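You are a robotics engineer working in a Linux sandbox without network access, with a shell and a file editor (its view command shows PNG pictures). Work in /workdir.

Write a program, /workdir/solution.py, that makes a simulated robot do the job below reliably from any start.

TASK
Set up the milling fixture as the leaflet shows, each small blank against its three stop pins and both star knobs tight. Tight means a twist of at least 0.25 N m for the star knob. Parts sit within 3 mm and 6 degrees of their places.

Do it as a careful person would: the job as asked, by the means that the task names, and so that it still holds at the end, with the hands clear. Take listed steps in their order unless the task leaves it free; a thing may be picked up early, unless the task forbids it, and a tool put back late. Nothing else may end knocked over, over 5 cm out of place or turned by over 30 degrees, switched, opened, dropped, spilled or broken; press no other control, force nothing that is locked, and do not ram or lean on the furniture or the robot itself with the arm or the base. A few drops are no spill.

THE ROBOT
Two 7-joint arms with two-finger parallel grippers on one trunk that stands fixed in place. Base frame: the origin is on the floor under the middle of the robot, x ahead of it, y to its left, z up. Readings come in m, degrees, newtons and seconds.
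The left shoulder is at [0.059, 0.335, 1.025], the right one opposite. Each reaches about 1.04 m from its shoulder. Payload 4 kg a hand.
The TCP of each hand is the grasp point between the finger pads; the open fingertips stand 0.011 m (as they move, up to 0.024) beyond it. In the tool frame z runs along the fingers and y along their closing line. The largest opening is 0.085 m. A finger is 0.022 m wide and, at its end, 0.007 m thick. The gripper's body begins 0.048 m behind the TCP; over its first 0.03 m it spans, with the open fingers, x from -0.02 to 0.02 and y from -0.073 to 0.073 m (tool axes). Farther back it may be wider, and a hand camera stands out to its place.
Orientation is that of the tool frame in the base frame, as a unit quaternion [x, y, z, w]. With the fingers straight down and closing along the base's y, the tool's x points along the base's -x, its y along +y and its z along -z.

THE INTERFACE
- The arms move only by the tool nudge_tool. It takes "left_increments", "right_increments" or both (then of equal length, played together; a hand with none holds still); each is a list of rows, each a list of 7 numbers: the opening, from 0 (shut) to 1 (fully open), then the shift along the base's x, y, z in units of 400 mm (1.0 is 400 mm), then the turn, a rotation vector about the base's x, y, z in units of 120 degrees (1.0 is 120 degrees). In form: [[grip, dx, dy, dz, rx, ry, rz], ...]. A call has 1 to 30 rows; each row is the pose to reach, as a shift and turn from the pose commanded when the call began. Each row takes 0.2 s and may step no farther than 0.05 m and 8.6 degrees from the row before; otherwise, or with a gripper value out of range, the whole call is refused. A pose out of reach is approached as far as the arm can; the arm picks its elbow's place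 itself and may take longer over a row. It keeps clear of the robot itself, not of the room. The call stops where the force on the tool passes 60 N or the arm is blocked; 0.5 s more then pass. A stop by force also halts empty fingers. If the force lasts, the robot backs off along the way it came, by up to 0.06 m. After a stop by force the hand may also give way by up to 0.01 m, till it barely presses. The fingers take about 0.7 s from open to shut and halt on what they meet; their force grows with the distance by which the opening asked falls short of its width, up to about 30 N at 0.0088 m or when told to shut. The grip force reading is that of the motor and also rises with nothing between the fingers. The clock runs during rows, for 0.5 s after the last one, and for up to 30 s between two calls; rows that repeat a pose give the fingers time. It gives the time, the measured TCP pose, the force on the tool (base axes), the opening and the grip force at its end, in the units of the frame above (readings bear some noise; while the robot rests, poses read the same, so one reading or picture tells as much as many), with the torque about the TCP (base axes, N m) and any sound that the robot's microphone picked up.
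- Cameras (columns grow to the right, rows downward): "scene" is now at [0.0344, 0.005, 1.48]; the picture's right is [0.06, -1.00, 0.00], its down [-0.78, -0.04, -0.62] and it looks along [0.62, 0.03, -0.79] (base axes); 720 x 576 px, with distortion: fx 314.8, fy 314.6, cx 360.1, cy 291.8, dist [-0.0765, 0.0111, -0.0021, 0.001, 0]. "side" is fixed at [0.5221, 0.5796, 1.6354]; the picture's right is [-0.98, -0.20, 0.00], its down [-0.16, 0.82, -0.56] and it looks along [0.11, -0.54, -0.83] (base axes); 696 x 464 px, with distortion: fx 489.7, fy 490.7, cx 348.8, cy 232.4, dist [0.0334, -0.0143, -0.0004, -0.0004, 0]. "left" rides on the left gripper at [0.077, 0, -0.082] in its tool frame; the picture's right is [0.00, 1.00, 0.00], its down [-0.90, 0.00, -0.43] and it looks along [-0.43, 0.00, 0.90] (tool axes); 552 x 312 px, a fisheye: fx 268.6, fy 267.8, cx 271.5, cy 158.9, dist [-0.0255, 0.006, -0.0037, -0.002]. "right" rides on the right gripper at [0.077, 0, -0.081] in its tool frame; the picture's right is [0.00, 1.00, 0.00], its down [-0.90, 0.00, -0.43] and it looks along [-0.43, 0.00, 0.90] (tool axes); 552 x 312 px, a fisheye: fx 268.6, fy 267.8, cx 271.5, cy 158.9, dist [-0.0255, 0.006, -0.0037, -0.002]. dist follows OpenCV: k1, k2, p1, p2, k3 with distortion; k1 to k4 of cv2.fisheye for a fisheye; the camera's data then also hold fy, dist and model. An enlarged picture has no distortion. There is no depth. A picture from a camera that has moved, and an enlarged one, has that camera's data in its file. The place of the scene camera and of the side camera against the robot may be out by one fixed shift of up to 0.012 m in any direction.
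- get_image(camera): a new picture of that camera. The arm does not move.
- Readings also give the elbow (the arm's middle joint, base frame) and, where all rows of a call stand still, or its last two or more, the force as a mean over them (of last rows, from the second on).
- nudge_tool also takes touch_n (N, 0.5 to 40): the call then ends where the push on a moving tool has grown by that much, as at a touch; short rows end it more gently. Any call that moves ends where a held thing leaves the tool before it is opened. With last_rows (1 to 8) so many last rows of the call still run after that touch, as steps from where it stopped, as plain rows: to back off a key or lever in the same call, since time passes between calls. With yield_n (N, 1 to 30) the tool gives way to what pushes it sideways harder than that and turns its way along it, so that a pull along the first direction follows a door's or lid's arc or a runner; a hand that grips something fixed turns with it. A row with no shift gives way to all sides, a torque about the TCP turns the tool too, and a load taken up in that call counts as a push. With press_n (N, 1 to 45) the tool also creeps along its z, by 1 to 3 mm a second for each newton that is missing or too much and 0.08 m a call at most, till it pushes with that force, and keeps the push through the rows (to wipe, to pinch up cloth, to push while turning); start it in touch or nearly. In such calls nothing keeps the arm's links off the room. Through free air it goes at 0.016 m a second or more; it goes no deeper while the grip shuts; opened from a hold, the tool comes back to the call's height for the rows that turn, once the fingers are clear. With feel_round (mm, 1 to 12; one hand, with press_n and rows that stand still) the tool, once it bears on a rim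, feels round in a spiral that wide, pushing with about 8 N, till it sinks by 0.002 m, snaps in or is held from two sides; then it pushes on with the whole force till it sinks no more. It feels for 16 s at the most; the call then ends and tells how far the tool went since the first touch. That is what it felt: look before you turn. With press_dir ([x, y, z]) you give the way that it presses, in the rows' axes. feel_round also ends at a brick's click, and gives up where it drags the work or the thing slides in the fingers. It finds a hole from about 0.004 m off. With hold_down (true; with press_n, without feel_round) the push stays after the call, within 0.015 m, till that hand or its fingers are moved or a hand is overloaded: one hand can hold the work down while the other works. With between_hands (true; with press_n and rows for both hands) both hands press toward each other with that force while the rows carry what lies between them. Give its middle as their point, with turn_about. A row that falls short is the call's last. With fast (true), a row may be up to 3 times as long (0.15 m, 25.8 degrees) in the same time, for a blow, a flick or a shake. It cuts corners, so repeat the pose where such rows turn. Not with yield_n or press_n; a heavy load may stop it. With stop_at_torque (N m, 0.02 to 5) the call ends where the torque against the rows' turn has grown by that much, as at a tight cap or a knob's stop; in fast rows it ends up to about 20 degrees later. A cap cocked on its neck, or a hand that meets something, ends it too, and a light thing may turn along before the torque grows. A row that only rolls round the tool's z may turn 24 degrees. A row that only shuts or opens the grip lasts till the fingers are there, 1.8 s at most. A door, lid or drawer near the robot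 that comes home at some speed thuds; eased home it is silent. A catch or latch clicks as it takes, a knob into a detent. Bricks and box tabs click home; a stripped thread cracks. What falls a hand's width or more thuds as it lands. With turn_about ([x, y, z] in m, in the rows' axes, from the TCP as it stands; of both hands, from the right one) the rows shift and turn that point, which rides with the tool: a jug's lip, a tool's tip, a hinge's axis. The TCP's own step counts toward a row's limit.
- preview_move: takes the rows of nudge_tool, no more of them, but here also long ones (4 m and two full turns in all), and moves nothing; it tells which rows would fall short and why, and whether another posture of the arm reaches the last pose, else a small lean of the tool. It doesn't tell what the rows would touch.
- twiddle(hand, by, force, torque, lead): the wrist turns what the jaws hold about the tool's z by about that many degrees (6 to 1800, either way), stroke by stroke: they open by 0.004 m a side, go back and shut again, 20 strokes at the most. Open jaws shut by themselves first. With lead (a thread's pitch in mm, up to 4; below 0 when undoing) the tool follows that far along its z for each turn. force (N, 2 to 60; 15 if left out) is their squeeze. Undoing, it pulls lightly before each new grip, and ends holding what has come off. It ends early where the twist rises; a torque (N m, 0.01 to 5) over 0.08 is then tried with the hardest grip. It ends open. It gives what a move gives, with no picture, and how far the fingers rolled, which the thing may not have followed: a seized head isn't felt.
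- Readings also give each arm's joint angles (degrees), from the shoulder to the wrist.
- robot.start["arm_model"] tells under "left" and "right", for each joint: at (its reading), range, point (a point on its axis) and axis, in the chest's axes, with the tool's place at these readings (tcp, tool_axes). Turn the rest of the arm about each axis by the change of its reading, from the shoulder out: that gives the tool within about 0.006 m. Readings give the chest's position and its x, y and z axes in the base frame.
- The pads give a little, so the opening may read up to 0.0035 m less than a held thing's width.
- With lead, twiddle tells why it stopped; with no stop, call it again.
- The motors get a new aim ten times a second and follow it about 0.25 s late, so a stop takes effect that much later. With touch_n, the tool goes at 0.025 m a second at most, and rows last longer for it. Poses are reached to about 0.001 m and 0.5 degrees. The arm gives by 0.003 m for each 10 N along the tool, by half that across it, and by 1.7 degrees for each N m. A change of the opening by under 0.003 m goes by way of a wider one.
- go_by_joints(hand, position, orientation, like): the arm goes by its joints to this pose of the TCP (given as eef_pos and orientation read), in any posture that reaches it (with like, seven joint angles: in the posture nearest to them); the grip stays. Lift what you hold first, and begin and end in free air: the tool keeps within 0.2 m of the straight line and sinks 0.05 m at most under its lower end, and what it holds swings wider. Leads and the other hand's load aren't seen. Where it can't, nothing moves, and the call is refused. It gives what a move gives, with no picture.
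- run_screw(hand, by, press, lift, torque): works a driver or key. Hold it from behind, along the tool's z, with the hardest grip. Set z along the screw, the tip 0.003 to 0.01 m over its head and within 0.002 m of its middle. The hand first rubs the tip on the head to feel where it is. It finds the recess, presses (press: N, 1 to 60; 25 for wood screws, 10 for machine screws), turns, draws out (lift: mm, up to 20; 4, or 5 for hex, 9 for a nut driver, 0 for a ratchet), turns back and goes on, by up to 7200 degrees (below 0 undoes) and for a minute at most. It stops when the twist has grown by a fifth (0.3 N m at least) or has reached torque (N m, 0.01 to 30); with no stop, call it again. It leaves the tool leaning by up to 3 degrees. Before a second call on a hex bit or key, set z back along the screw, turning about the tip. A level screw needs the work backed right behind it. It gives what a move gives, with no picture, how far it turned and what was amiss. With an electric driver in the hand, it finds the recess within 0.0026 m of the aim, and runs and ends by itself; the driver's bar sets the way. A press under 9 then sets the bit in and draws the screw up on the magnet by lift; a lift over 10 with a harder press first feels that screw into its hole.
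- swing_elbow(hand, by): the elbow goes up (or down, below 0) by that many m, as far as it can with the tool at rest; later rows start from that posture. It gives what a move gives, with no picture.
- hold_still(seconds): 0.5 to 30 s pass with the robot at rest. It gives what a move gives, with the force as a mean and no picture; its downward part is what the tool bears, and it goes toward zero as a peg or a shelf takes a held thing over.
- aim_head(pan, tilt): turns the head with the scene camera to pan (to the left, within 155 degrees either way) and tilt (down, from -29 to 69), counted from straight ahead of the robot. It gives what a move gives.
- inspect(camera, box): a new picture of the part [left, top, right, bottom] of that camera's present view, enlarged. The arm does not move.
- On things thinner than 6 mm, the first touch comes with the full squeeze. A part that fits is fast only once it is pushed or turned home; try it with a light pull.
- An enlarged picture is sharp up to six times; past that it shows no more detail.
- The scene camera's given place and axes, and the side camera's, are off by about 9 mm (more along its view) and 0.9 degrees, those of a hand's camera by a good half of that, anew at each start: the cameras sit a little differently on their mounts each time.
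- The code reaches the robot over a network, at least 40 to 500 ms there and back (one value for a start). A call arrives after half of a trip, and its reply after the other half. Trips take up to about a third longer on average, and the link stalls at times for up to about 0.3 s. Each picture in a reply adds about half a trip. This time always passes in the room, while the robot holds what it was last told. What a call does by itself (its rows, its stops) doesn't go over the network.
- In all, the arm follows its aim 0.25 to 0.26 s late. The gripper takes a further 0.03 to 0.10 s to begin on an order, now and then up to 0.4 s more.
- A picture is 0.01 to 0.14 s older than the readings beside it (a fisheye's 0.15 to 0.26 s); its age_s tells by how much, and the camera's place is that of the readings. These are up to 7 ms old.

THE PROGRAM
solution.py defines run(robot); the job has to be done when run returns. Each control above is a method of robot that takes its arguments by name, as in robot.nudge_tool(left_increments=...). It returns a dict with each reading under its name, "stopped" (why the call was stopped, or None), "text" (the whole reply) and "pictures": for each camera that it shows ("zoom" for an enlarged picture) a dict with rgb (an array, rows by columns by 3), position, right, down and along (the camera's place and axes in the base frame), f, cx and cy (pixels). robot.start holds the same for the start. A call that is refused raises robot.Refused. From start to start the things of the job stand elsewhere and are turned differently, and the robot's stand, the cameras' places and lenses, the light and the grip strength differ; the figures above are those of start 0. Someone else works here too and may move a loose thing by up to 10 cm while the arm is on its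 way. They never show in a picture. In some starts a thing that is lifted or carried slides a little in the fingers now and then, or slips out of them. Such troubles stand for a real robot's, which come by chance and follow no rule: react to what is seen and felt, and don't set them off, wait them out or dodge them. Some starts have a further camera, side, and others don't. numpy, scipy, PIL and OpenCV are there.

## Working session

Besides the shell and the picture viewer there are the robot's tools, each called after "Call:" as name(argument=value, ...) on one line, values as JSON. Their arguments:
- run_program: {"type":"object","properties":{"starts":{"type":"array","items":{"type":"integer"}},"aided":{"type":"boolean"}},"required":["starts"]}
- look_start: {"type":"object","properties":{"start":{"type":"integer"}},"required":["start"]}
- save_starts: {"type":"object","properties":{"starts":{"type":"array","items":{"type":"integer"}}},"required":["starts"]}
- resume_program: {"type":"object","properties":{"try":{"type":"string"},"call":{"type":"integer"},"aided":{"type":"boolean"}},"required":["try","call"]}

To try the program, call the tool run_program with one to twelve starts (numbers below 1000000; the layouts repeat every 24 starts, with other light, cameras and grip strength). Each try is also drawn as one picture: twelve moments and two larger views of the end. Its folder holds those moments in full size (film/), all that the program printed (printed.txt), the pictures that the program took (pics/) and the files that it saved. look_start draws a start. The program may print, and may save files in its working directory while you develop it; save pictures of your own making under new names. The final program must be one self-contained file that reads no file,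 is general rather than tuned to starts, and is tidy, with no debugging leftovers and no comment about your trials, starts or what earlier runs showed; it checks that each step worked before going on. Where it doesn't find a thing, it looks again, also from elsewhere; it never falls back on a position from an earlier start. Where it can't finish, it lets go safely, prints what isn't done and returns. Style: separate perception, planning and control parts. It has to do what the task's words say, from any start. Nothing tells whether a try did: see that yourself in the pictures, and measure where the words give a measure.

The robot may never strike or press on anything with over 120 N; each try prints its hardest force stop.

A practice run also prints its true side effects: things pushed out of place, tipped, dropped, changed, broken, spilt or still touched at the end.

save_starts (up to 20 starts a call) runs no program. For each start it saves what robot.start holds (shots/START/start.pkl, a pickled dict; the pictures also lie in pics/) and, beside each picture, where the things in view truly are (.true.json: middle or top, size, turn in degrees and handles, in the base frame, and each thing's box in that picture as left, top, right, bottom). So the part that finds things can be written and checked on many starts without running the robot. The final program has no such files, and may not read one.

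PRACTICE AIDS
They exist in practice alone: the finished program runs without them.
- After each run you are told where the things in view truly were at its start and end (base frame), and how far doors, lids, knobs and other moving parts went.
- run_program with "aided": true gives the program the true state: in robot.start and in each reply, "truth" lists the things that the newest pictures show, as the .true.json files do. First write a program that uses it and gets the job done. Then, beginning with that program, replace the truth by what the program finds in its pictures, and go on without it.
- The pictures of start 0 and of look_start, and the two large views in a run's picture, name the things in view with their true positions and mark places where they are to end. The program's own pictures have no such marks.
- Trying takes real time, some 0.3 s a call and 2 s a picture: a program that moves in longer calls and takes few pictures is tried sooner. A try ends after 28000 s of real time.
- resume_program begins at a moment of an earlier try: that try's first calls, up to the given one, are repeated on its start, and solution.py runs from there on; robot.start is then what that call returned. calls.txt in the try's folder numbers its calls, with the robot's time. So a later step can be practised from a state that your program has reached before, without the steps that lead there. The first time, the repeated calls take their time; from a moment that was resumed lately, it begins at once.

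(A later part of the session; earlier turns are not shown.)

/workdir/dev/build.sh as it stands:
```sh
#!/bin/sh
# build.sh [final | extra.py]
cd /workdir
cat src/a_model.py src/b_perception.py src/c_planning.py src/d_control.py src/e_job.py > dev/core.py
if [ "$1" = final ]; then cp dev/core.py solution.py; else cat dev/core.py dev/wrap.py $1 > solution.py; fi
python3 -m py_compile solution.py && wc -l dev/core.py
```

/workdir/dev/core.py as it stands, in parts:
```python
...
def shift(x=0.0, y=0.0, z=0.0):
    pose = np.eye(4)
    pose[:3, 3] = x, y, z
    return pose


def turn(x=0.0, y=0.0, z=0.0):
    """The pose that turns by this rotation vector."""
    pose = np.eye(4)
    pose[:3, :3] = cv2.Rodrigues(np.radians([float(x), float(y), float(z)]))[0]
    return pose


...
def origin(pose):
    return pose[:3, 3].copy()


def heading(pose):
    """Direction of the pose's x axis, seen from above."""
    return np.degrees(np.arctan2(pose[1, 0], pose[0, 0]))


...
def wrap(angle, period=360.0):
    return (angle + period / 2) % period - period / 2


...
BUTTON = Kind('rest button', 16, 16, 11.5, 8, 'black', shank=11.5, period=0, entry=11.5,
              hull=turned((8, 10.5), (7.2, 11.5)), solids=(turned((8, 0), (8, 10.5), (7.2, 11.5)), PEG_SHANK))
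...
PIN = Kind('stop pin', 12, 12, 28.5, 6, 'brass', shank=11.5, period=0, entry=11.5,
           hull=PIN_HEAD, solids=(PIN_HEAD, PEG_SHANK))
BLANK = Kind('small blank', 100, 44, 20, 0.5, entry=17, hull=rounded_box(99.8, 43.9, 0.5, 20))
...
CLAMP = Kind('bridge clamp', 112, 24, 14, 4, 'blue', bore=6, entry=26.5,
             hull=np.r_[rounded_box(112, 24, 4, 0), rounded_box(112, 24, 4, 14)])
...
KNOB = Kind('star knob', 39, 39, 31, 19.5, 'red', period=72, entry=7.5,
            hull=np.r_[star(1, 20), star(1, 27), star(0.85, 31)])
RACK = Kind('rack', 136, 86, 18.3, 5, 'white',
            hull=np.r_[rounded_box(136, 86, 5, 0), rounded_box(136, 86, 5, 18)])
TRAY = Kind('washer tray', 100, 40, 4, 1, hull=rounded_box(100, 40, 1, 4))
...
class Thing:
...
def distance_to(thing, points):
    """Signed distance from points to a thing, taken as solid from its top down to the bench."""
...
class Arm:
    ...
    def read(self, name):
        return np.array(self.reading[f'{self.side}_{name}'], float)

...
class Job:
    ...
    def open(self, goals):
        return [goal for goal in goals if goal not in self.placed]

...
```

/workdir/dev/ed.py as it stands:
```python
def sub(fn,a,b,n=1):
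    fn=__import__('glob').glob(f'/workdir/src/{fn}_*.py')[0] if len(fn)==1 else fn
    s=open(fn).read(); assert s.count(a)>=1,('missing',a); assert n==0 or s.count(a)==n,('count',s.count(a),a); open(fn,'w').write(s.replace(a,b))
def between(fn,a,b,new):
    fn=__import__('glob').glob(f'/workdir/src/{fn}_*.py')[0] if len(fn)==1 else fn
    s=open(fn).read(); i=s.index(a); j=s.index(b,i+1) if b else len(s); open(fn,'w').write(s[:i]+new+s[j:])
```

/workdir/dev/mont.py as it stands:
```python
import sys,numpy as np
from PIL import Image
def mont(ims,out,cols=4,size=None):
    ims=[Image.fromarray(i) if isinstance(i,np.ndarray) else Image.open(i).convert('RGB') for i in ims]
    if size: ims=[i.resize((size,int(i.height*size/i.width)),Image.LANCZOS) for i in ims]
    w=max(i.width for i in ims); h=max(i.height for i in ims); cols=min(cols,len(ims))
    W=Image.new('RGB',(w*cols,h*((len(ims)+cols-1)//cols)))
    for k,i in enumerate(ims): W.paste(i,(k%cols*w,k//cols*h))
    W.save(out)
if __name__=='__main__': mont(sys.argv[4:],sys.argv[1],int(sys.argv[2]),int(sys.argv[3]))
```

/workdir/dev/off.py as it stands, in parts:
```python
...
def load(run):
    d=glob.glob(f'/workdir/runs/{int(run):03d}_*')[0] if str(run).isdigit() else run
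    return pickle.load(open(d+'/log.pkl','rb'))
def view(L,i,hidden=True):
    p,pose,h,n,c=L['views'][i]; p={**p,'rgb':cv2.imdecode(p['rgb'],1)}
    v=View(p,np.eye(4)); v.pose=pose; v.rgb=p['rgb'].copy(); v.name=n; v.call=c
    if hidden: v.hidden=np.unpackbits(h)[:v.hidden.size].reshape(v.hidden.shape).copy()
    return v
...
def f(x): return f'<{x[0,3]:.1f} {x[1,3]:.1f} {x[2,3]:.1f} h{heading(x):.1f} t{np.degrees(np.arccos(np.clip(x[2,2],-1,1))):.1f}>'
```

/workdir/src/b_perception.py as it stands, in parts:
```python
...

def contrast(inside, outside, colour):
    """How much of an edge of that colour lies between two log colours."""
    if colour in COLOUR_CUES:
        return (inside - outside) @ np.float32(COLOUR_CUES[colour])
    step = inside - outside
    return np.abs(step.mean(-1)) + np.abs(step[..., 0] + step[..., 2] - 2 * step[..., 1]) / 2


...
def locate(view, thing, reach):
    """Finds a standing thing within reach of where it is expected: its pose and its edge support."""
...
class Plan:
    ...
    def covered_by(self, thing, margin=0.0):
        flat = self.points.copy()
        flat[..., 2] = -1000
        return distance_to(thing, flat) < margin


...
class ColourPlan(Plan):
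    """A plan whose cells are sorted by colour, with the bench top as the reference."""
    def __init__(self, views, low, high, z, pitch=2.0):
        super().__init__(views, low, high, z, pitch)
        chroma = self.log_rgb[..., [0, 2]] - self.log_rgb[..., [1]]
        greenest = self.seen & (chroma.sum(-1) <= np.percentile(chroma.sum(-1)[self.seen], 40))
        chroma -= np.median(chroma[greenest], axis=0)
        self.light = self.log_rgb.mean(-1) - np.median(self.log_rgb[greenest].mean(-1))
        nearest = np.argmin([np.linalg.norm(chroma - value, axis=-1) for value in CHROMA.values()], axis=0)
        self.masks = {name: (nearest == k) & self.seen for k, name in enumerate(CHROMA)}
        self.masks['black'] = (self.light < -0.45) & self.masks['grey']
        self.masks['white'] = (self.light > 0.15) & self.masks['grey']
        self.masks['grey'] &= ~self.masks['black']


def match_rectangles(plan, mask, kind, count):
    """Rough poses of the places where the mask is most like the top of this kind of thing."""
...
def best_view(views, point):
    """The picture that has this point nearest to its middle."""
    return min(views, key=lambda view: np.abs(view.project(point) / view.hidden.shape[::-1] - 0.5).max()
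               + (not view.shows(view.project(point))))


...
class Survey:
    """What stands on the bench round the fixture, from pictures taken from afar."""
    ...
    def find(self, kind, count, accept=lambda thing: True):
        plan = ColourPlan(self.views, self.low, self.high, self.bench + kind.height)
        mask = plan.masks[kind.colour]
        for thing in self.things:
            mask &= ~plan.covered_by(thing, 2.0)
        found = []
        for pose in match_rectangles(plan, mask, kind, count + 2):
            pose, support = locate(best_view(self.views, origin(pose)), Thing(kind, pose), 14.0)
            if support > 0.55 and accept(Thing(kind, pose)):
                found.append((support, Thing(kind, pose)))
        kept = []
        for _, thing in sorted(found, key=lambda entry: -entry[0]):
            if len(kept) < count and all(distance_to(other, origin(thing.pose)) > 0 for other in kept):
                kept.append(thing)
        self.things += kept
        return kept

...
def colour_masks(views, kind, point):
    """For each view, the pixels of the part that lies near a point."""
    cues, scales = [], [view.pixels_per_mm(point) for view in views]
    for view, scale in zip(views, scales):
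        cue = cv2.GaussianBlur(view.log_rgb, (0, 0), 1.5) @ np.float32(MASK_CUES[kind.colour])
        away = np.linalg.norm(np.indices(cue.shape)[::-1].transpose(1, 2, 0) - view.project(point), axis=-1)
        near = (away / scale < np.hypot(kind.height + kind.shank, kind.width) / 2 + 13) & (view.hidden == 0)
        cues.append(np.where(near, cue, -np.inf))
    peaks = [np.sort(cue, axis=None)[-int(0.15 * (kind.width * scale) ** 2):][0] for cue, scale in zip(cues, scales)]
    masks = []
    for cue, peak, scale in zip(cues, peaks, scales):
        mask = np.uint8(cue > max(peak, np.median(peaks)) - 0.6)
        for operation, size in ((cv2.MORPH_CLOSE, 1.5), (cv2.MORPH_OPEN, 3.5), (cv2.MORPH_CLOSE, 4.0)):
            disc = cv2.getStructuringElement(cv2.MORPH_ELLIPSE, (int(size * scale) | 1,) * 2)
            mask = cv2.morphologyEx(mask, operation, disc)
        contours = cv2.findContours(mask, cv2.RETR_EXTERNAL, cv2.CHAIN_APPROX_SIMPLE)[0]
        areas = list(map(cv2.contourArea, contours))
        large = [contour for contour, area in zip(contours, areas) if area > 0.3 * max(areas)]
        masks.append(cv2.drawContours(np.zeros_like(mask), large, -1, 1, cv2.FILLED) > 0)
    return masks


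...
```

```bash
cd /workdir/dev; grep -v "truth" ../runs/029_start82/trace.txt | grep -n "survey\|calibrate\|locate view1[3-6]\|spot_f\|locate_fallen\|plan_" | head -14 | cut -c1-260; cat off.py | head -40; cat lk.py
```

```text
12:  = calibrate_hands [6] <729.3 22.9 769.7 h-0.1 t0.0> -> (<724.2 38.7 766.0 h0.0 t0.0>, {'left': '<2.4 -3.5 -11.0 h0.1 t0.3>'}) 0.0s
21:  = calibrate_hands [12] <724.2 38.7 766.0 h0.0 t0.0> -> (<724.8 39.1 765.4 h0.1 t0.0>, {'left': '<1.9 -3.9 -10.4 h0.1 t0.3>', 'right': '<0.2 0.9 -4.6 h-0.2 t0.3>'}) 0.1s
25:  survey (view14, view15) rack<607.2 -231.9 740.4 h97.9 t0.0> star knob<548.7 -91.7 740.4 h-20.8 t0.0> star knob<561.7 92.2 740.4 h29.7 t0.0> bridge clamp<732.5 -212.5 740.4 h3.6 t0.0> bridge clamp<791.6 354.0 740.4 h23.9 t0.0> small blank<777.8 248.6 740.4
40:  survey [8] rack<606.1 -230.9 740.4 h98.0 t0.0> rack<598.8 296.3 740.4 h64.7 t0.0> star knob<561.3 92.1 740.4 h31.3 t0.0> star knob<548.0 -91.6 740.4 h-20.4 t0.0> bridge clamp<730.0 -211.9 740.4 h3.4 t0.0> bridge clamp<790.3 353.1 740.4 h24.0 t0.0> small b
42:  = spot_fallen view14 rest button <724.8 39.1 765.4 h0.1 t0.0> [59] -> () 0.1s
43:  = spot_fallen view15 rest button <724.8 39.1 765.4 h0.1 t0.0> [59] -> [6] 0.1s
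51:  = locate_fallen (view24, view25, view26, view27) rest button [637.4 327.1 766.9] [59] -> [2] 0.7s
58:  survey (view28, view29) rack<607.2 -231.9 740.4 h97.9 t0.0> star knob<548.7 -91.7 740.4 h-20.9 t0.0> star knob<561.7 92.2 740.4 h29.7 t0.0> bridge clamp<732.5 -212.5 740.4 h3.6 t0.0> bridge clamp<791.6 354.0 740.4 h23.9 t0.0> small blank<777.8 248.6 740.4
72:  survey [8] rack<606.2 -231.3 740.4 h97.9 t0.0> rack<598.9 296.3 740.4 h64.7 t0.0> star knob<561.4 92.2 740.4 h31.4 t0.0> star knob<547.9 -91.5 740.4 h-20.7 t0.0> bridge clamp<729.7 -211.5 740.4 h3.4 t0.0> bridge clamp<790.6 353.1 740.4 h24.0 t0.0> small b
74:  = spot_fallen view28 rest button <724.8 39.1 765.4 h0.1 t0.0> [59] -> () 0.1s
75:  = spot_fallen view29 rest button <724.8 39.1 765.4 h0.1 t0.0> [59] -> [6] 0.1s
83:  = locate_fallen (view39, view40, view41, view42) rest button [637.4 327.1 766.9] [59] -> [2] 0.9s
90:  survey (view43, view44) rack<607.2 -231.9 740.4 h97.9 t0.0> star knob<548.7 -91.7 740.4 h-20.8 t0.0> star knob<561.7 92.2 740.4 h29.5 t0.0> bridge clamp<732.6 -212.5 740.4 h3.6 t0.0> bridge clamp<791.6 353.9 740.4 h23.9 t0.0> small blank<777.8 248.6 740.4
104:  survey [8] rack<606.2 -231.0 740.4 h98.0 t0.0> rack<599.1 296.1 740.4 h64.7 t0.0> star knob<561.5 92.4 740.4 h31.3 t0.0> star knob<547.9 -91.7 740.4 h-20.3 t0.0> bridge clamp<729.6 -212.1 740.4 h3.3 t0.0> bridge clamp<790.4 353.1 740.4 h24.0 t0.0> small 
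"""offline helpers"""
import sys,glob,pickle; sys.path.insert(0,'/workdir/dev')
import core; from core import *
from mont import mont
np.set_printoptions(precision=2,suppress=True,linewidth=200)
def load(run):
    d=glob.glob(f'/workdir/runs/{int(run):03d}_*')[0] if str(run).isdigit() else run
    return pickle.load(open(d+'/log.pkl','rb'))
def view(L,i,hidden=True):
    p,pose,h,n,c=L['views'][i]; p={**p,'rgb':cv2.imdecode(p['rgb'],1)}
    v=View(p,np.eye(4)); v.pose=pose; v.rgb=p['rgb'].copy(); v.name=n; v.call=c
    if hidden: v.hidden=np.unpackbits(h)[:v.hidden.size].reshape(v.hidden.shape).copy()
    return v
def draw(v,things,col=(255,0,255),r=0):
    for t in things:
        if t.kind.hull is None: pts=rounded_box(t.kind.length,t.kind.width,1,0); cv2.polylines(v.rgb,[np.round(v.project(apply(t.pose,pts))).astype('i4')],True,(0,255,255)); continue
        for u in v.project(apply(t.pose,outline(v,t.kind,t.pose)[0])): cv2.circle(v.rgb,tuple(np.round(u).astype(int).tolist()),r,col,-1)
    return v.rgb
def edge_hidden(v):
    cv2.drawContours(v.rgb,cv2.findContours(v.hidden,cv2.RETR_LIST,cv2.CHAIN_APPROX_NONE)[0],-1,(0,200,255)); return v.rgb
def f(x): return f'<{x[0,3]:.1f} {x[1,3]:.1f} {x[2,3]:.1f} h{heading(x):.1f} t{np.degrees(np.arccos(np.clip(x[2,2],-1,1))):.1f}>'
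"""lk.py RUN:view,... : hand looks with the expected (yellow) and found (red) outline"""
from off import *
import re
known={k.name:k for k in list(vars(core).values())[::-1] if isinstance(k,Kind)}
def looks(r):
    T=open(f'/workdir/runs/{r}/trace.txt').read()
    for m in re.finditer(r'= locate view(\d+) ([a-z ]+)<(\S+) (\S+) (\S+) h(\S+) \S+ (\S+) -> \(<(\S+) (\S+) (\S+) h(\S+) \S+ (\S+)\)',T):
        g=list(map(float,m.groups()[2:])); yield int(m[1]),known[m[2]],shift(*g[:3])@turn(z=g[3]),g[4],shift(*g[5:8])@turn(z=g[8]),g[9]
if __name__=='__main__':
    O=[]
    for a in sys.argv[1:]:
        r,ids=a.split(':'); L=load('/workdir/runs/'+r)
        for i,kind,p,reach,q,s in looks(r):
            if str(i) in ids.split(','):
                v=view(L,i); q,s=locate(v,Thing(kind,p),reach); print(i,f(q),s); draw(v,[Thing(kind,q)],(255,0,0),1); O.append(edge_hidden(v))
    mont(O,'/tmp/m0.png',min(4,len(O)),400)
```

```bash
cd /workdir/dev; grep -n "put_in.*washer" ../runs/029_start74/trace.txt | head -3 | cut -c1-80; n=$(grep -n "put_in.*washer" ../runs/029_start74/trace.txt | head -1 | cut -d: -f1); sed -n "$n,+75p" ../runs/029_start74/trace.txt | grep -v "^>> [gflb]\|survey\|snapshot" | sed "s/{'touch_n': \([0-9.]*\)}/tn\1/; s/  */ /g" | cut -c1-170
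```

```text
641:>> put_in  Transfer('left', thick washer<551.2 46.7 751.9 h88.3 t0.0>, <0.0 
675:>> put_in  Transfer('right', thick washer<549.5 -11.3 751.9 h88.3 t0.0>, <0.
744:>> put_in  Transfer('left', thick washer<550.6 47.0 751.9 h88.3 t0.0>, <0.0 
>> put_in Transfer('left', thick washer<551.2 46.7 751.9 h88.3 t0.0>, <0.0 7.7 23.4 h-90.0 t29.0>, 26, <755.7 39.9 810.4 h0.1 t0.0>, 4.72, 13) thick washer<755.7 39.9 810
>> take Transfer('left', thick washer<551.2 46.7 751.9 h88.3 t0.0>, <0.0 7.7 23.4 h-90.0 t29.0>, 26, <755.7 39.9 810.4 h0.1 t0.0>, 4.72, 13)
319 t574.4 l n16 g39 d[ 43.6 -403.2 -204.9] <543.8 48.2 795.3 h-1.5 t28.9> F [-0.2 -0.8 -0.2] T [-0.02, -0.01, -0.02] w38.5/0 q [52, 42, 19, 109, 31, 7, -69] 
 = locate view80 thick washer<551.2 46.7 751.9 h88.3 t0.0> 7.00 -> (<551.3 46.6 751.9 h88.3 t0.0>, 1.00) 0.0s
321 t576.3 l n6 g39 d[ 0.1 -0.2 -20. ] tn5.0 <543.9 47.1 774.8 h-1.5 t28.9> F [-0.1 0.5 -1.1] T [0.0, -0.02, 0.01] w38.5/0 
322 t577.7 l n3 g0 d[0. 0. 0.] <543.9 47.2 775.0 h-1.5 t29.3> F [0.2 0.2 0.3] T [0.04, 0.02, 0.0] w26.0/29 
323 t578.9 l n3 g0 d[0. 0. 8.] <543.4 47.1 781.9 h-1.4 t29.3> F [ 1. 0.4 -0.6] T [0.02, 0.0, 0.04] w26.0/29 
 truth thick washer [0.553, 0.047, 0.762] yaw -92.0 tilt 1 
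324 t583.3 l n18 g0 d[212. 0.2 75.1] <755.9 47.0 857.7 h-89.8 t29.0> F [ 0.3 -0.4 -0.2] T [0.0, 0.0, -0.01] w26.0/28 q [1, 77, -62, 25, 33, 78, 68] 
 truth thick washer [0.756, 0.038, 0.837] yaw 180.0 tilt 1 
325 t584.5 l n3 g0 d[-0. 0. -8.9] tn4.0 <755.8 46.8 849.0 h-89.8 t29.1> F [-0.3 0.2 -0.4] T [0.0, -0.01, 0.0] w26.0/29 
 truth thick washer [0.756, 0.038, 0.828] yaw 180.0 tilt 1 
>> insert 814.42
326 t586.0 l n7 g0 d[ 0. 0. -11.5] tn5.0 <756.3 46.4 846.2 h-89.8 t29.0> F [0.1 0.2 0. ] T [-0.02, 0.02, -0.03] w26.0/29 STOP touch 
 truth thick washer [0.756, 0.038, 0.826] yaw -180.0 tilt 8 
327 t587.6 l n6 g0 d[ 0. 0. -8.7] tn7.0 <755.8 46.3 845.4 h-89.9 t29.3> F [0.6 0.2 0.1] T [0.02, 0.0, 0.03] w26.0/29 STOP touch 
 truth thick washer [0.756, 0.038, 0.825] yaw -180.0 tilt 10 
 = lower 814.42 (5.00, 7.00) -> 7.89 0.0s
328 t596.6 l n2 g0 d[0. 0. 0.] {'press_n': 9.0, 'press_dir': [0, 0, -1], 'feel_round': 5} <756.3 48.3 840.6 h-89.8 t30.2> F [-0.1 1.2 7.3] T [-0.03, -0.01, 0.02] w26.0/29
 truth thick washer [0.757, 0.039, 0.821] yaw -179.0 tilt 33 
329 t598.0 l n4 g0 d[ 0. 0. -3.2] tn10.0 <756.4 48.3 840.7 h-90.0 t30.3> F [-0.9 0.2 4. ] T [-0.01, -0.03, -0.03] w26.0/29 
330 t599.4 l n4 g0 d[ 0. 0. -3.3] tn12.0 <756.5 48.4 840.5 h-90.0 t30.3> F [-1.8 1.1 7.2] T [-0.06, 0.05, -0.04] w26.0/29 
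 = lower 814.42 (10.00, 12.00) -> 3.13 0.0s
331 t601.2 l n3 g33 d[0. 0. 0.] <756.4 48.4 840.5 h-90.0 t30.4> F [-0.1 -0.2 0.1] T [0.0, 0.02, -0.02] w32.9/0 
 truth thick washer [0.757, 0.039, 0.821] yaw -180.0 tilt 30 
332 t602.5 l n4 g33 d[ 0. 0. 20.] <756.3 47.7 854.1 h-90.0 t29.8> F [-0.3 0. 0.3] T [-0.05, 0.01, -0.01] w32.9/0 
333 t607.2 l n19 g33 d[-256.3 402.3 145.9] <498.9 450.5 1000.2 h15.3 t15.0> F [-0.2 0.4 -0. ] T [0.0, 0.0, 0.04] w32.9/0 q [-45, 16, -37, 102, 14, 50, -12] 
334 t609.6 l go_by_joints n1 g0 d[0 0 0] <499.7 449.8 1000.1 h15.1 t15.1> F [ 0.2 -0.9 0.5] T [-0.03, 0.01, -0.02] w32.9/0 q [-15, 12, 0, 103, 0, 49, 0] 
>> put_in Transfer('right', thick washer<549.5 -11.3 751.9 h88.3 t0.0>, <0.0 5.0 23.4 h-90.0 t22.0>, 26, <691.7 39.8 810.4 h-179.9 t0.0>, 3.36, 13) thick washer<691.7 39.
>> take Transfer('right', thick washer<549.5 -11.3 751.9 h88.3 t0.0>, <0.0 5.0 23.4 h-90.0 t22.0>, 26, <691.7 39.8 810.4 h-179.9 t0.0>, 3.36, 13)
335 t613.6 r n17 g39 d[ 44.6 438.8 -204.7] <543.9 -10.8 795.6 h-1.7 t21.9> F [ 0. 0.1 -0.2] T [0.01, -0.02, 0.01] w38.5/0 q [43, 43, 4, 97, 28, 25, -67] 
 = locate view81 thick washer<549.5 -11.3 751.9 h88.3 t0.0> 7.00 -> (<549.7 -11.5 751.9 h88.3 t0.0>, 0.75) 0.0s
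337 t615.5 r n6 g39 d[ 0.3 -0.3 -20. ] tn5.0 <543.6 -10.6 774.8 h-1.7 t21.9> F [ 0.3 0.3 -0.3] T [-0.01, -0.04, -0.03] w38.5/0 
338 t616.5 r n2 g39 d[ 0.9 -0.6 0.4] <544.9 -11.6 775.0 h-1.7 t21.9> F [ 0.6 -1. 0.5] T [-0.03, 0.0, 0.0] w38.5/0 
339 t618.0 r n3 g0 d[0. 0. 0.] <545.4 -11.5 775.7 h-1.5 t22.1> F [ 0. -0. -0.] T [0.03, -0.01, -0.01] w26.2/29 
340 t619.2 r n3 g0 d[0. 0. 8.] <545.5 -10.8 783.5 h-1.5 t22.1> F [ 1. -0.3 0.2] T [0.0, -0.01, -0.01] w26.2/29 
341 t623.5 r n18 g0 d[146.3 47.2 75.1] <691.7 35.6 858.0 h90.3 t22.1> F [ 0.1 0.2 -0.3] T [0.01, 0.02, 0.04] w25.7/29 q [8, 70, -51, 39, 29, 70, 56] 
342 t624.7 r n3 g0 d[-0. -0. -8.9] tn4.0 <692.2 34.8 849.2 h90.3 t22.1> F [-0.1 0.5 -0.4] T [0.01, 0.02, 0.0] w25.7/29 
343 t625.7 r n2 g0 d[-0.4 0.6 0.4] <691.3 36.2 850.1 h89.8 t22.1> F [-0.1 -0.2 -0.1] T [0.01, -0.01, 0.02] w25.7/28 
>> insert 814.42
344 t627.2 r n7 g0 d[ 0. 0. -11.9] tn5.0 <691.6 36.7 846.6 h89.8 t22.1> F [0.6 0.2 0.7] T [-0.05, 0.01, 0.02] w25.4/28 STOP touch 
345 t628.6 r n6 g0 d[ 0. 0. -8.4] tn7.0 <691.2 37.1 846.4 h89.9 t22.3> F [ 0.5 -0.1 -0.1] T [-0.03, 0.0, -0.01] w25.4/29 STOP touch 
 = lower 814.42 (5.00, 7.00) -> 8.21 0.0s
346 t635.5 r n2 g0 d[0. 0. 0.] {'press_n': 9.0, 'press_dir': [0, 0, -1], 'feel_round': 5} <693.6 34.7 831.6 h89.8 t22.0> F [-0.7 -0.2 6.3] T [0.0, 0.0, 0.02] w25.4/29 STO
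347 t637.1 r n5 g0 d[0. 0. 6.6] tn10.0 <693.4 34.5 837.8 h89.8 t22.0> F [-0. 0.2 -0.4] T [0.01, 0.0, -0.01] w25.4/29 
 = lower 814.42 (10.00, 12.00) -> -0.41 0.0s
348 t638.5 r n3 g32 d[0. 0. 0.] <693.4 34.5 837.8 h89.8 t22.0> F [ 0.1 -0.1 -0.1] T [-0.01, -0.02, 0.01] w32.6/0 
349 t639.8 r n4 g32 d[ 0. 0. 20.] <693.8 34.9 857.9 h89.8 t22.0> F [0.1 0.2 0.5] T [0.01, -0.03, 0.02] w32.6/0 
>> take_stock [2]
350 t644.0 r n18 g32 d[-193.6 -484.7 141.9] <499.2 -450.8 999.4 h-15.1 t15.0> F [-0.3 -0.3 -0.2] T [-0.03, 0.04, 0.01] w32.6/0 q [-37, 14, -26, 102, 9, 49, -8] 
351 t646.0 r go_by_joints n1 g0 d[0 0 0] <499.8 -449.9 999.7 h-15.0 t15.0> F [-0.7 0. 0.5] T [0.03, 0.02, 0.0] w32.6/0 q [-16, 12, 0, 103, 0, 49, 0] 
 = locate view84 thick washer<755.7 39.9 810.4 h0.1 t0.0> 3.00 -> (<757.7 39.6 810.4 h0.1 t0.0>, 0.46) 0.0s
 = locate view84 thick washer<755.7 39.9 810.4 h0.1 t0.0> 10.00 -> (<757.7 39.6 810.4 h0.1 t0.0>, 0.46) 0.0s
 = locate view84 thick washer<755.7 39.9 810.4 h0.1 t0.0> 20.00 -> (<763.3 39.0 810.4 h0.1 t0.0>, 0.36) 0.0s
 = locate view84 thick washer<691.7 39.8 810.4 h0.1 t0.0> 3.00 -> (<692.0 39.5 810.4 h0.1 t0.0>, 0.69) 0.0s
>> advance [1]
>> search_washer
 = find_flat view85 thick washer [ 463.7 -125.2] [833.7 204.8] [51] -> None 20.9s
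>> search_goals [1]
356 t674.5 l n16 g80 d[ 283.6 -294.6 -121.5] <782.5 155.2 878.6 h-29.7 t25.1> F [ 0.4 -0.3 -0.1] T [0.01, -0.01, 0.01] w80.0/0 q [3, 52, -15, 61, 5, 42, 16] 
 = locate view86 thick washer<755.7 39.9 810.4 h0.1 t0.0> 3.00 -> (<756.6 42.7 810.4 h0.1 t0.0>, 0.37) 0.0s
 = locate view86 thick washer<755.7 39.9 810.4 h0.1 t0.0> 10.00 -> (<753.7 33.9 810.4 h0.1 t0.0>, 0.32) 0.0s
 = locate view86 thick washer<755.7 39.9 810.4 h0.1 t0.0> 20.00 -> (<756.2 39.5 810.4 h0.1 t0.0>, 0.32) 0.0s
358 t676.8 l n6 g80 d[-79. -85.7 -20.6] <704.5 70.1 857.6 h-29.7 t49.9> F [-0.1 0. 0.3] T [-0.02, 0.03, 0.0] w80.0/0 
```

```bash
cd /workdir/dev; python3 - <<'E'
from off import *
L=load('/workdir/runs/029_start82'); plate=L['plate']
vs=[view(L,14),view(L,15)]
S=Survey(vs,plate)
plan=ColourPlan(S.views,S.low,S.high,S.bench+RACK.height)
for p in match_rectangles(plan,plan.masks['white'],RACK,4):
    q,s=locate(best_view(S.views,origin(p)),Thing(RACK,p),14.); print(f(p),f(q),s)
rack=Thing(RACK,shift(599,296,740)@turn(z=65)); m=plan.covered_by(rack,-4)
print({k:v[m].mean().round(2) for k,v in plan.masks.items()}, np.median(plan.light[m]))
M=np.dstack([plan.masks['white']*255,plan.masks['grey']*255,plan.masks['blue']*255]).astype('u1').transpose(1,0,2)[::-1,::-1].copy()
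mont([vs[1].rgb,M,view(L,16).rgb],'/tmp/m0.png',3,520)
E
python3 ins.py '02[89]*' | tail -20
```

```text
<594.8 -232.9 740.4 h96.0 t0.0> <607.2 -231.9 740.4 h97.9 t0.0> 0.925
<1010.8 -146.9 740.4 h90.0 t0.0> <1014.4 -144.6 740.4 h80.3 t0.0> 0.2833333333333333
<1012.8 181.1 740.4 h90.0 t0.0> <1002.6 178.1 740.4 h98.3 t0.0> 0.275
<894.8 -124.9 740.4 h84.0 t0.0> <914.8 -124.9 740.4 h84.2 t0.0> 0.5166666666666667
{'bench': np.float64(0.0), 'grey': np.float64(0.83), 'red': np.float64(0.0), 'blue': np.float64(0.0), 'brass': np.float64(0.0), 'black': np.float64(0.17), 'white': np.float64(0.79)} 0.68959045
but 1 105 [ 0.09  0.07  0.11 -0.14  0.39] [0.5  0.59 0.9  0.97]
but 2 30 [ 0.33 -0.07 -0.84  0.08  0.37] [0.58 0.53 1.33 0.61]
but 3 19 [ 0.24  0.11 -0.23 -0.09  0.47] [0.62 0.66 0.5  0.64]
pin 1 109 [0.23 0.   0.09 0.22 0.65] [0.66 0.62 1.25 2.02]
pin 2 28 [ 0.53 -0.01 -0.26  0.19  0.89] [0.93 0.67 1.28 0.65]
pin 3 22 [ 0.88  0.25 -0.36  0.18  0.59] [0.8  0.59 0.6  0.67]
```

View /tmp/m0.png

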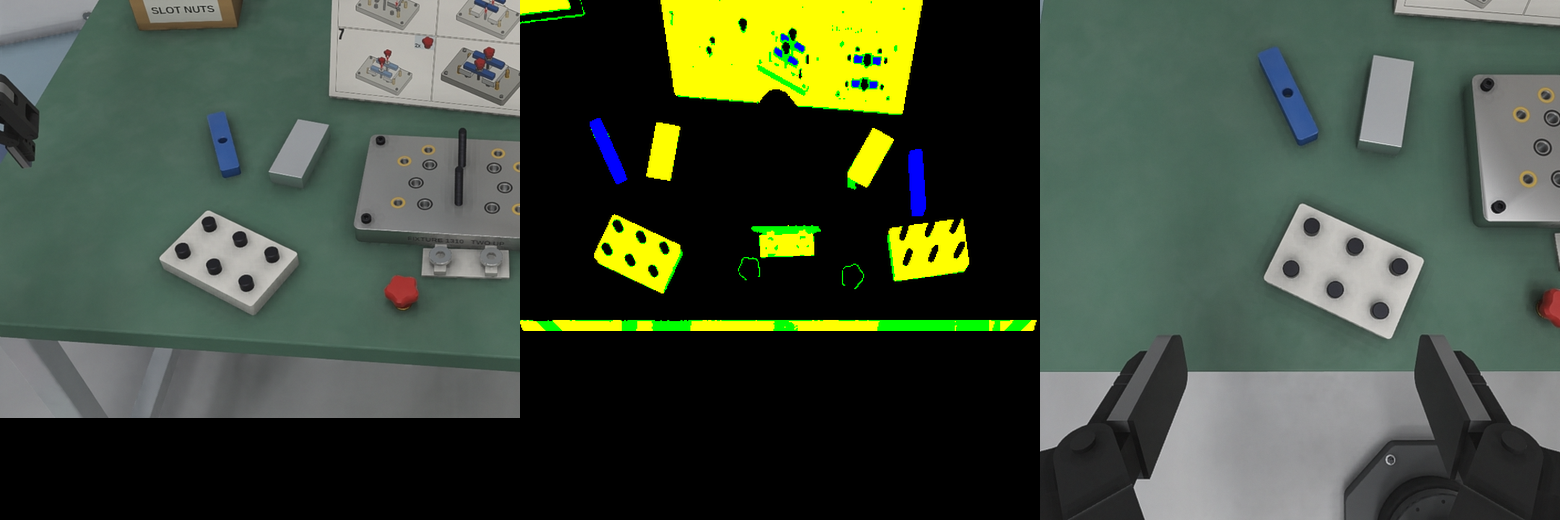

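```bash
cd /workdir/dev; cat > feel.py <<'E'
"""feel.py GLOB: how often each kind needed a second push or feeling round; plate estimates"""
import glob,re,sys,collections
C=collections.defaultdict(lambda:[0,0,0]); P=[]
for fn in sorted(glob.glob(f'/workdir/runs/{sys.argv[1]}/trace.txt')):
    T=open(fn).read(); m=re.findall(r'calibrate_hands.*-> \(<(\S+) (\S+) (\S+)',T)
    if m: P.append(fn.split('start')[1][:-10]+':'+','.join(f'{float(a)-b:.1f}' for a,b in zip(m[-1],(725,40,765))))
    for blk in T.split('>> fit ')[1:]:
        kind=re.search(r"', ([a-z ]+)<",blk)[1]; blk=blk.split('>> take_stock')[0]
        if '>> insert' in blk:
            C[kind][0]+=1; C[kind][1]+="'touch_n': 7.0" in blk; C[kind][2]+='feel_round' in blk
print(dict(C)); print(' '.join(P))
E
python3 feel.py '02[89]*'
cat > surv.py <<'E'
from off import *
import core
runs=[r for r in sorted(glob.glob('/workdir/runs/0[12]*_start*'))+sorted(glob.glob('/workdir/runs/0[3-9]*_start*')) if glob.glob(r+'/log.pkl')]
seen={}
for r in runs:
    if open(r+'/trace.txt').read(20).startswith('>> turn_hands'): seen[r.split('start')[1]]=r if 'survey' in open(r+'/trace.txt').read() else seen.get(r.split('start')[1])
import re
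D={}
for s,r in seen.items():
    if not r: continue
    L=load(r); m=re.search(r'survey \(view(\d+), view(\d+)',open(r+'/trace.txt').read())
    D[s]=dict(plate=L['plate'],views=[L['views'][int(m[1])],L['views'][int(m[2])]])
pickle.dump(D,open('/tmp/surveys.pkl','wb')); print(len(D),list(D))
E
python3 - < surv.py
```

```text
{'rest button': [135, 44, 12], 'stop pin': [138, 45, 17], 'bridge clamp': [46, 8, 0], 'thick washer': [46, 4, 2]}
24:0.5,0.4,-0.1 49:-0.4,0.7,0.1 50:-0.7,-0.3,0.3 51:0.1,0.0,-0.3 52:-0.1,0.1,-0.2 53:0.7,-0.3,0.8 54:0.5,-0.1,0.0 55:-0.2,0.3,0.2 56:-0.1,-0.4,0.0 57:0.2,0.5,0.1 58:-0.1,0.5,0.0 59:-0.6,-0.3,0.0 72:-0.1,-0.5,-0.5 73:-0.9,-0.1,0.6 74:-1.3,-0.2,-0.1 75:0.2,0.5,0.0 76:-0.3,0.4,0.2 77:-0.6,-0.6,0.1 78:0.7,0.2,-0.2 79:-0.2,-0.2,0.1 80:0.3,-0.1,-0.3 81:0.9,0.2,-0.1 82:-0.2,-0.9,0.4 83:0.2,0.2,0.0
43 ['4', '0', '1', '3', '5', '8', '9', '10', '11', '27', '28', '7', '2', '6', '24', '25', '26', '29', '30', '33', '49', '50', '51', '52', '53', '54', '55', '56', '57', '58', '59', '72', '73', '74', '75', '76', '77', '78', '79', '80', '81', '82', '83']
```

```bash
cd /workdir/dev; python3 - <<'E'
from ed import *
sub('b','''        self.masks['white'] = (self.light > 0.15) & self.masks['grey']
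''','''        light = np.uint8((self.light > 0.15) & self.masks['grey'])
        self.masks['white'] = cv2.morphologyEx(light, cv2.MORPH_CLOSE, disc(1.4 * BUTTON.width / pitch)) > 0
''')
sub('b','''            disc = cv2.getStructuringElement(cv2.MORPH_ELLIPSE, (int(size * scale) | 1,) * 2)
            mask = cv2.morphologyEx(mask, operation, disc)
''','''            mask = cv2.morphologyEx(mask, operation, disc(size * scale))
''')
sub('b','''def contrast(inside''','''def disc(size):
    return cv2.getStructuringElement(cv2.MORPH_ELLIPSE, (int(size) | 1,) * 2)


def contrast(inside''')
sub('b','count + 2):','count + 4):')
E
./build.sh; cat > surv2.py <<'E'
from off import *
import collections, multiprocessing as mp
D=pickle.load(open('/tmp/surveys.pkl','rb'))
def one(s):
    L=D[s]; rec=collections.defaultdict(list); loc=core.locate
    def l2(v,t,r):
        q,su=loc(v,t,r); rec[t.kind.name].append((q,su,np.linalg.norm(origin(q)-origin(t.pose)),abs(wrap(heading(q)-heading(t.pose))))); return q,su
    core.locate=l2; S=Survey([view(L,0),view(L,1)],L['plate']); core.locate=loc
    out=f'{s:>3}'
    for k,n in ((RACK,2),(KNOB,2),(CLAMP,2),(BLANK,2),(TRAY,1)):
        got=[t for t in S.things if t.kind is k]; R=rec[k.name]
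        tr=[(i,r) for i,r in enumerate(R) if any(t.pose is r[0] for t in got)]
        fa=[r[1] for r in R if not any(distance_to(t,origin(r[0]))<0 for t in S.things if t.kind.name!='backdrop')]
        out+=f' | {k.name[-5:]} {"!!" if len(got)!=n else ""}r{max([i for i,r in tr],default=9)} s{min([r[1] for i,r in tr],default=0):.2f} d{max([r[2] for i,r in tr],default=0):2.0f} f{max(fa,default=0):.1f}'
    return out+' '+str([sum(t.kind is k for t in S.things) for k in (BUTTON,PIN)])
with mp.Pool(8) as p: print('\n'.join(p.map(one,list(D))))
E
python3 - < surv2.py | sed 's/s0\./s./g; s/f0\./f./g; s/ | [a-z ]\{4,5\} / |/g'
```

```text
1852 dev/core.py
  4 |r1 s.78 d 4 f.6 |r1 s.91 d 9 f.0 |r1 s.81 d 3 f.0 |r1 s1.00 d 1 f.6 |r0 s.88 d 0 f.6 [6, 6]
  0 |r1 s.74 d 5 f.6 |r1 s.83 d 7 f.0 |r1 s.79 d 2 f.0 |r1 s1.00 d 1 f.6 |r0 s.93 d 1 f.7 [6, 6]
  1 |r1 s.91 d 7 f.5 |r1 s.82 d 6 f.0 |r1 s.80 d18 f.0 |r1 s1.00 d 1 f.5 |r0 s.92 d 1 f.5 [6, 6]
  3 |r1 s.91 d 2 f.5 |r1 s.83 d 9 f.0 |r1 s.79 d10 f.0 |r1 s1.00 d 1 f.6 |r0 s.87 d 1 f.7 [6, 6]
  5 |r1 s.80 d 3 f.6 |r1 s.78 d 7 f.0 |r1 s.81 d 2 f.0 |r1 s1.00 d 1 f.6 |r0 s.91 d 1 f.5 [6, 6]
  8 |r1 s.87 d 5 f.6 |r1 s.79 d 8 f.0 |r1 s.80 d 4 f.0 |r1 s1.00 d 2 f.6 |r0 s.90 d 2 f.6 [6, 6]
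  9 |r1 s.90 d 6 f.4 |r1 s.92 d 7 f.0 |r1 s.81 d 3 f.0 |r1 s1.00 d 1 f.5 |r0 s.88 d 1 f.8 [6, 6]
 10 |r1 s.93 d 4 f.5 |r1 s.94 d 6 f.0 |r1 s.83 d 2 f.0 |r1 s1.00 d 1 f.5 |r0 s.91 d 2 f.7 [6, 6]
 11 |r1 s.89 d 5 f.5 |r1 s.83 d 7 f.0 |r1 s.83 d 2 f.0 |r1 s1.00 d 1 f.6 |r0 s.90 d 1 f.7 [6, 6]
 27 |r1 s.82 d 2 f.5 |r1 s.83 d 8 f.0 |r1 s.81 d11 f.0 |r1 s1.00 d 2 f.6 |r0 s.89 d 1 f.7 [6, 6]
 28 |r1 s.78 d11 f.7 |r1 s.91 d 9 f.0 |r1 s.83 d 3 f.0 |r1 s1.00 d 1 f.5 |r0 s.88 d 1 f.5 [6, 6]
  7 |r1 s.87 d 1 f.5 |r1 s.93 d 7 f.0 |r1 s.81 d 2 f.0 |r2 s1.00 d 1 f.6 |r0 s.94 d 0 f.7 [6, 6]
  2 |r1 s.84 d 3 f.4 |r1 s.78 d 8 f.0 |r1 s.80 d14 f.0 |r1 s1.00 d 1 f.6 |r0 s.90 d 0 f.8 [6, 6]
  6 |r1 s.80 d 3 f.4 |r1 s.83 d 7 f.0 |r1 s.81 d 3 f.0 |r1 s1.00 d 1 f.6 |r0 s.92 d 1 f.7 [6, 6]
 24 |r1 s.86 d 6 f.4 |r1 s.86 d 7 f.0 |r1 s.81 d 2 f.0 |r1 s1.00 d 1 f.5 |r0 s.93 d 1 f.7 [6, 6]
 25 |r1 s.87 d 9 f.5 |r1 s.83 d 7 f.0 |r1 s.82 d 3 f.0 |r1 s1.00 d 1 f.6 |r0 s.91 d 1 f.6 [6, 6]
 26 |r1 s.92 d 6 f.4 |r1 s.79 d 7 f.0 |r1 s.82 d 3 f.0 |r1 s1.00 d 2 f.5 |r0 s.88 d 1 f.7 [6, 6]
 29 |r1 s.78 d 3 f.6 |r1 s.78 d 7 f.0 |r1 s.81 d11 f.0 |r1 s1.00 d 1 f.7 |r0 s.91 d 1 f.6 [6, 6]
 30 |r1 s.95 d 5 f.4 |r1 s.83 d 7 f.0 |r1 s.81 d 3 f.0 |r1 s1.00 d 1 f.6 |r0 s.90 d 1 f.7 [6, 6]
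 33 |r1 s.90 d 2 f.4 |r1 s.92 d 6 f.0 |r1 s.79 d13 f.0 |r1 s1.00 d 1 f.6 |r0 s.87 d 1 f.7 [6, 6]
 49 |r1 s.91 d 9 f.5 |r1 s.83 d 6 f.0 |r1 s.81 d 4 f.0 |r1 s1.00 d 1 f.6 |r0 s.90 d 1 f.6 [6, 6]
 50 |r1 s.86 d 2 f.4 |r1 s.79 d 6 f.0 |r1 s.79 d 2 f.0 |r1 s1.00 d 1 f.6 |r0 s.89 d 1 f.8 [6, 6]
 51 |r1 s.87 d 1 f.5 |r1 s.83 d 6 f.0 |r1 s.81 d14 f.0 |r1 s1.00 d 1 f.6 |r0 s.89 d 1 f.6 [6, 6]
 52 |r1 s.79 d12 f.5 |r1 s.90 d 9 f.0 |r1 s.83 d 3 f.0 |r1 s1.00 d 1 f.6 |r0 s.89 d 0 f.6 [6, 6]
 53 |r1 s.79 d 3 f.6 |r1 s.78 d 7 f.0 |r1 s.82 d11 f.0 |r1 s1.00 d 1 f.7 |r0 s.91 d 1 f.7 [6, 6]
 54 |r1 s.87 d 1 f.4 |r1 s.83 d 6 f.0 |r1 s.81 d 3 f.0 |r1 s1.00 d 1 f.6 |r0 s.92 d 1 f.7 [6, 6]
 55 |r1 s.77 d13 f.5 |r1 s.93 d 7 f.0 |r1 s.81 d 2 f.0 |r2 s1.00 d 1 f.6 |r0 s.91 d 0 f.8 [6, 6]
 56 |r1 s.94 d 9 f.5 |r1 s.83 d 7 f.0 |r1 s.82 d 2 f.0 |r1 s1.00 d 1 f.6 |r0 s.87 d 1 f.6 [6, 6]
 57 |r1 s.91 d 4 f.5 |r1 s.92 d 6 f.0 |r1 s.83 d 3 f.0 |r1 s1.00 d 1 f.5 |r0 s.90 d 1 f.7 [6, 6]
 58 |r1 s.91 d 4 f.5 |r1 s.90 d 6 f.0 |r1 s.81 d 1 f.0 |r1 s1.00 d 2 f.6 |r0 s.88 d 2 f.7 [6, 6]
 59 |r1 s.92 d 6 f.5 |r1 s.83 d 7 f.0 |r1 s.79 d14 f.0 |r1 s1.00 d 1 f.6 |r0 s.89 d 1 f.7 [6, 6]
 72 |r1 s.85 d 6 f.5 |r1 s.83 d 7 f.0 |r1 s.81 d 4 f.0 |r1 s1.00 d 1 f.6 |r0 s.93 d 1 f.7 [6, 6]
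 73 |r1 s.93 d 9 f.5 |r1 s.82 d 6 f.0 |r1 s.82 d14 f.0 |r1 s1.00 d 1 f.6 |r0 s.92 d 1 f.8 [6, 6]
 74 |r1 s.89 d 4 f.5 |r1 s.79 d 6 f.0 |r1 s.71 d 2 f.0 |r1 s1.00 d 1 f.6 |r0 s.92 d 1 f.7 [6, 6]
 75 |r1 s.87 d 1 f.5 |r1 s.83 d 6 f.0 |r1 s.81 d10 f.0 |r1 s1.00 d 1 f.6 |r0 s.89 d 1 f.6 [6, 6]
 76 |r1 s.78 d11 f.6 |r1 s.89 d 9 f.0 |r1 s.81 d14 f.0 |r1 s1.00 d 1 f.6 |r0 s.88 d 1 f.6 [6, 6]
 77 |r1 s.81 d 3 f.6 |r1 s.78 d 7 f.0 |r1 s.83 d 3 f.0 |r1 s1.00 d 1 f.7 |r0 s.90 d 1 f.6 [6, 6]
 78 |r1 s.76 d 2 f.4 |r1 s.83 d 6 f.0 |r1 s.83 d 3 f.0 |r1 s1.00 d 2 f.6 |r0 s.91 d 2 f.7 [6, 6]
 79 |r1 s.80 d 1 f.5 |r1 s.95 d 7 f.0 |r1 s.81 d 5 f.0 |r1 s1.00 d 1 f.6 |r0 s.93 d 0 f.6 [6, 6]
 80 |r1 s.93 d 5 f.5 |r1 s.83 d 7 f.0 |r1 s.81 d 3 f.0 |r1 s1.00 d 1 f.6 |r0 s.90 d 1 f.7 [6, 6]
 81 |r1 s.90 d 6 f.5 |r1 s.92 d 5 f.0 |r1 s.81 d14 f.0 |r1 s1.00 d 1 f.5 |r0 s.88 d 1 f.7 [6, 6]
 82 |r1 s.93 d 5 f.5 |r1 s.94 d 6 f.0 |r1 s.81 d14 f.0 |r1 s1.00 d 1 f.5 |r0 s.90 d 2 f.7 [6, 6]
 83 |r1 s.86 d 5 f.5 |r1 s.83 d 6 f.0 |r1 s.83 d15 f.0 |r1 s1.00 d 1 f.5 |r0 s.91 d 1 f.7 [6, 6]
```

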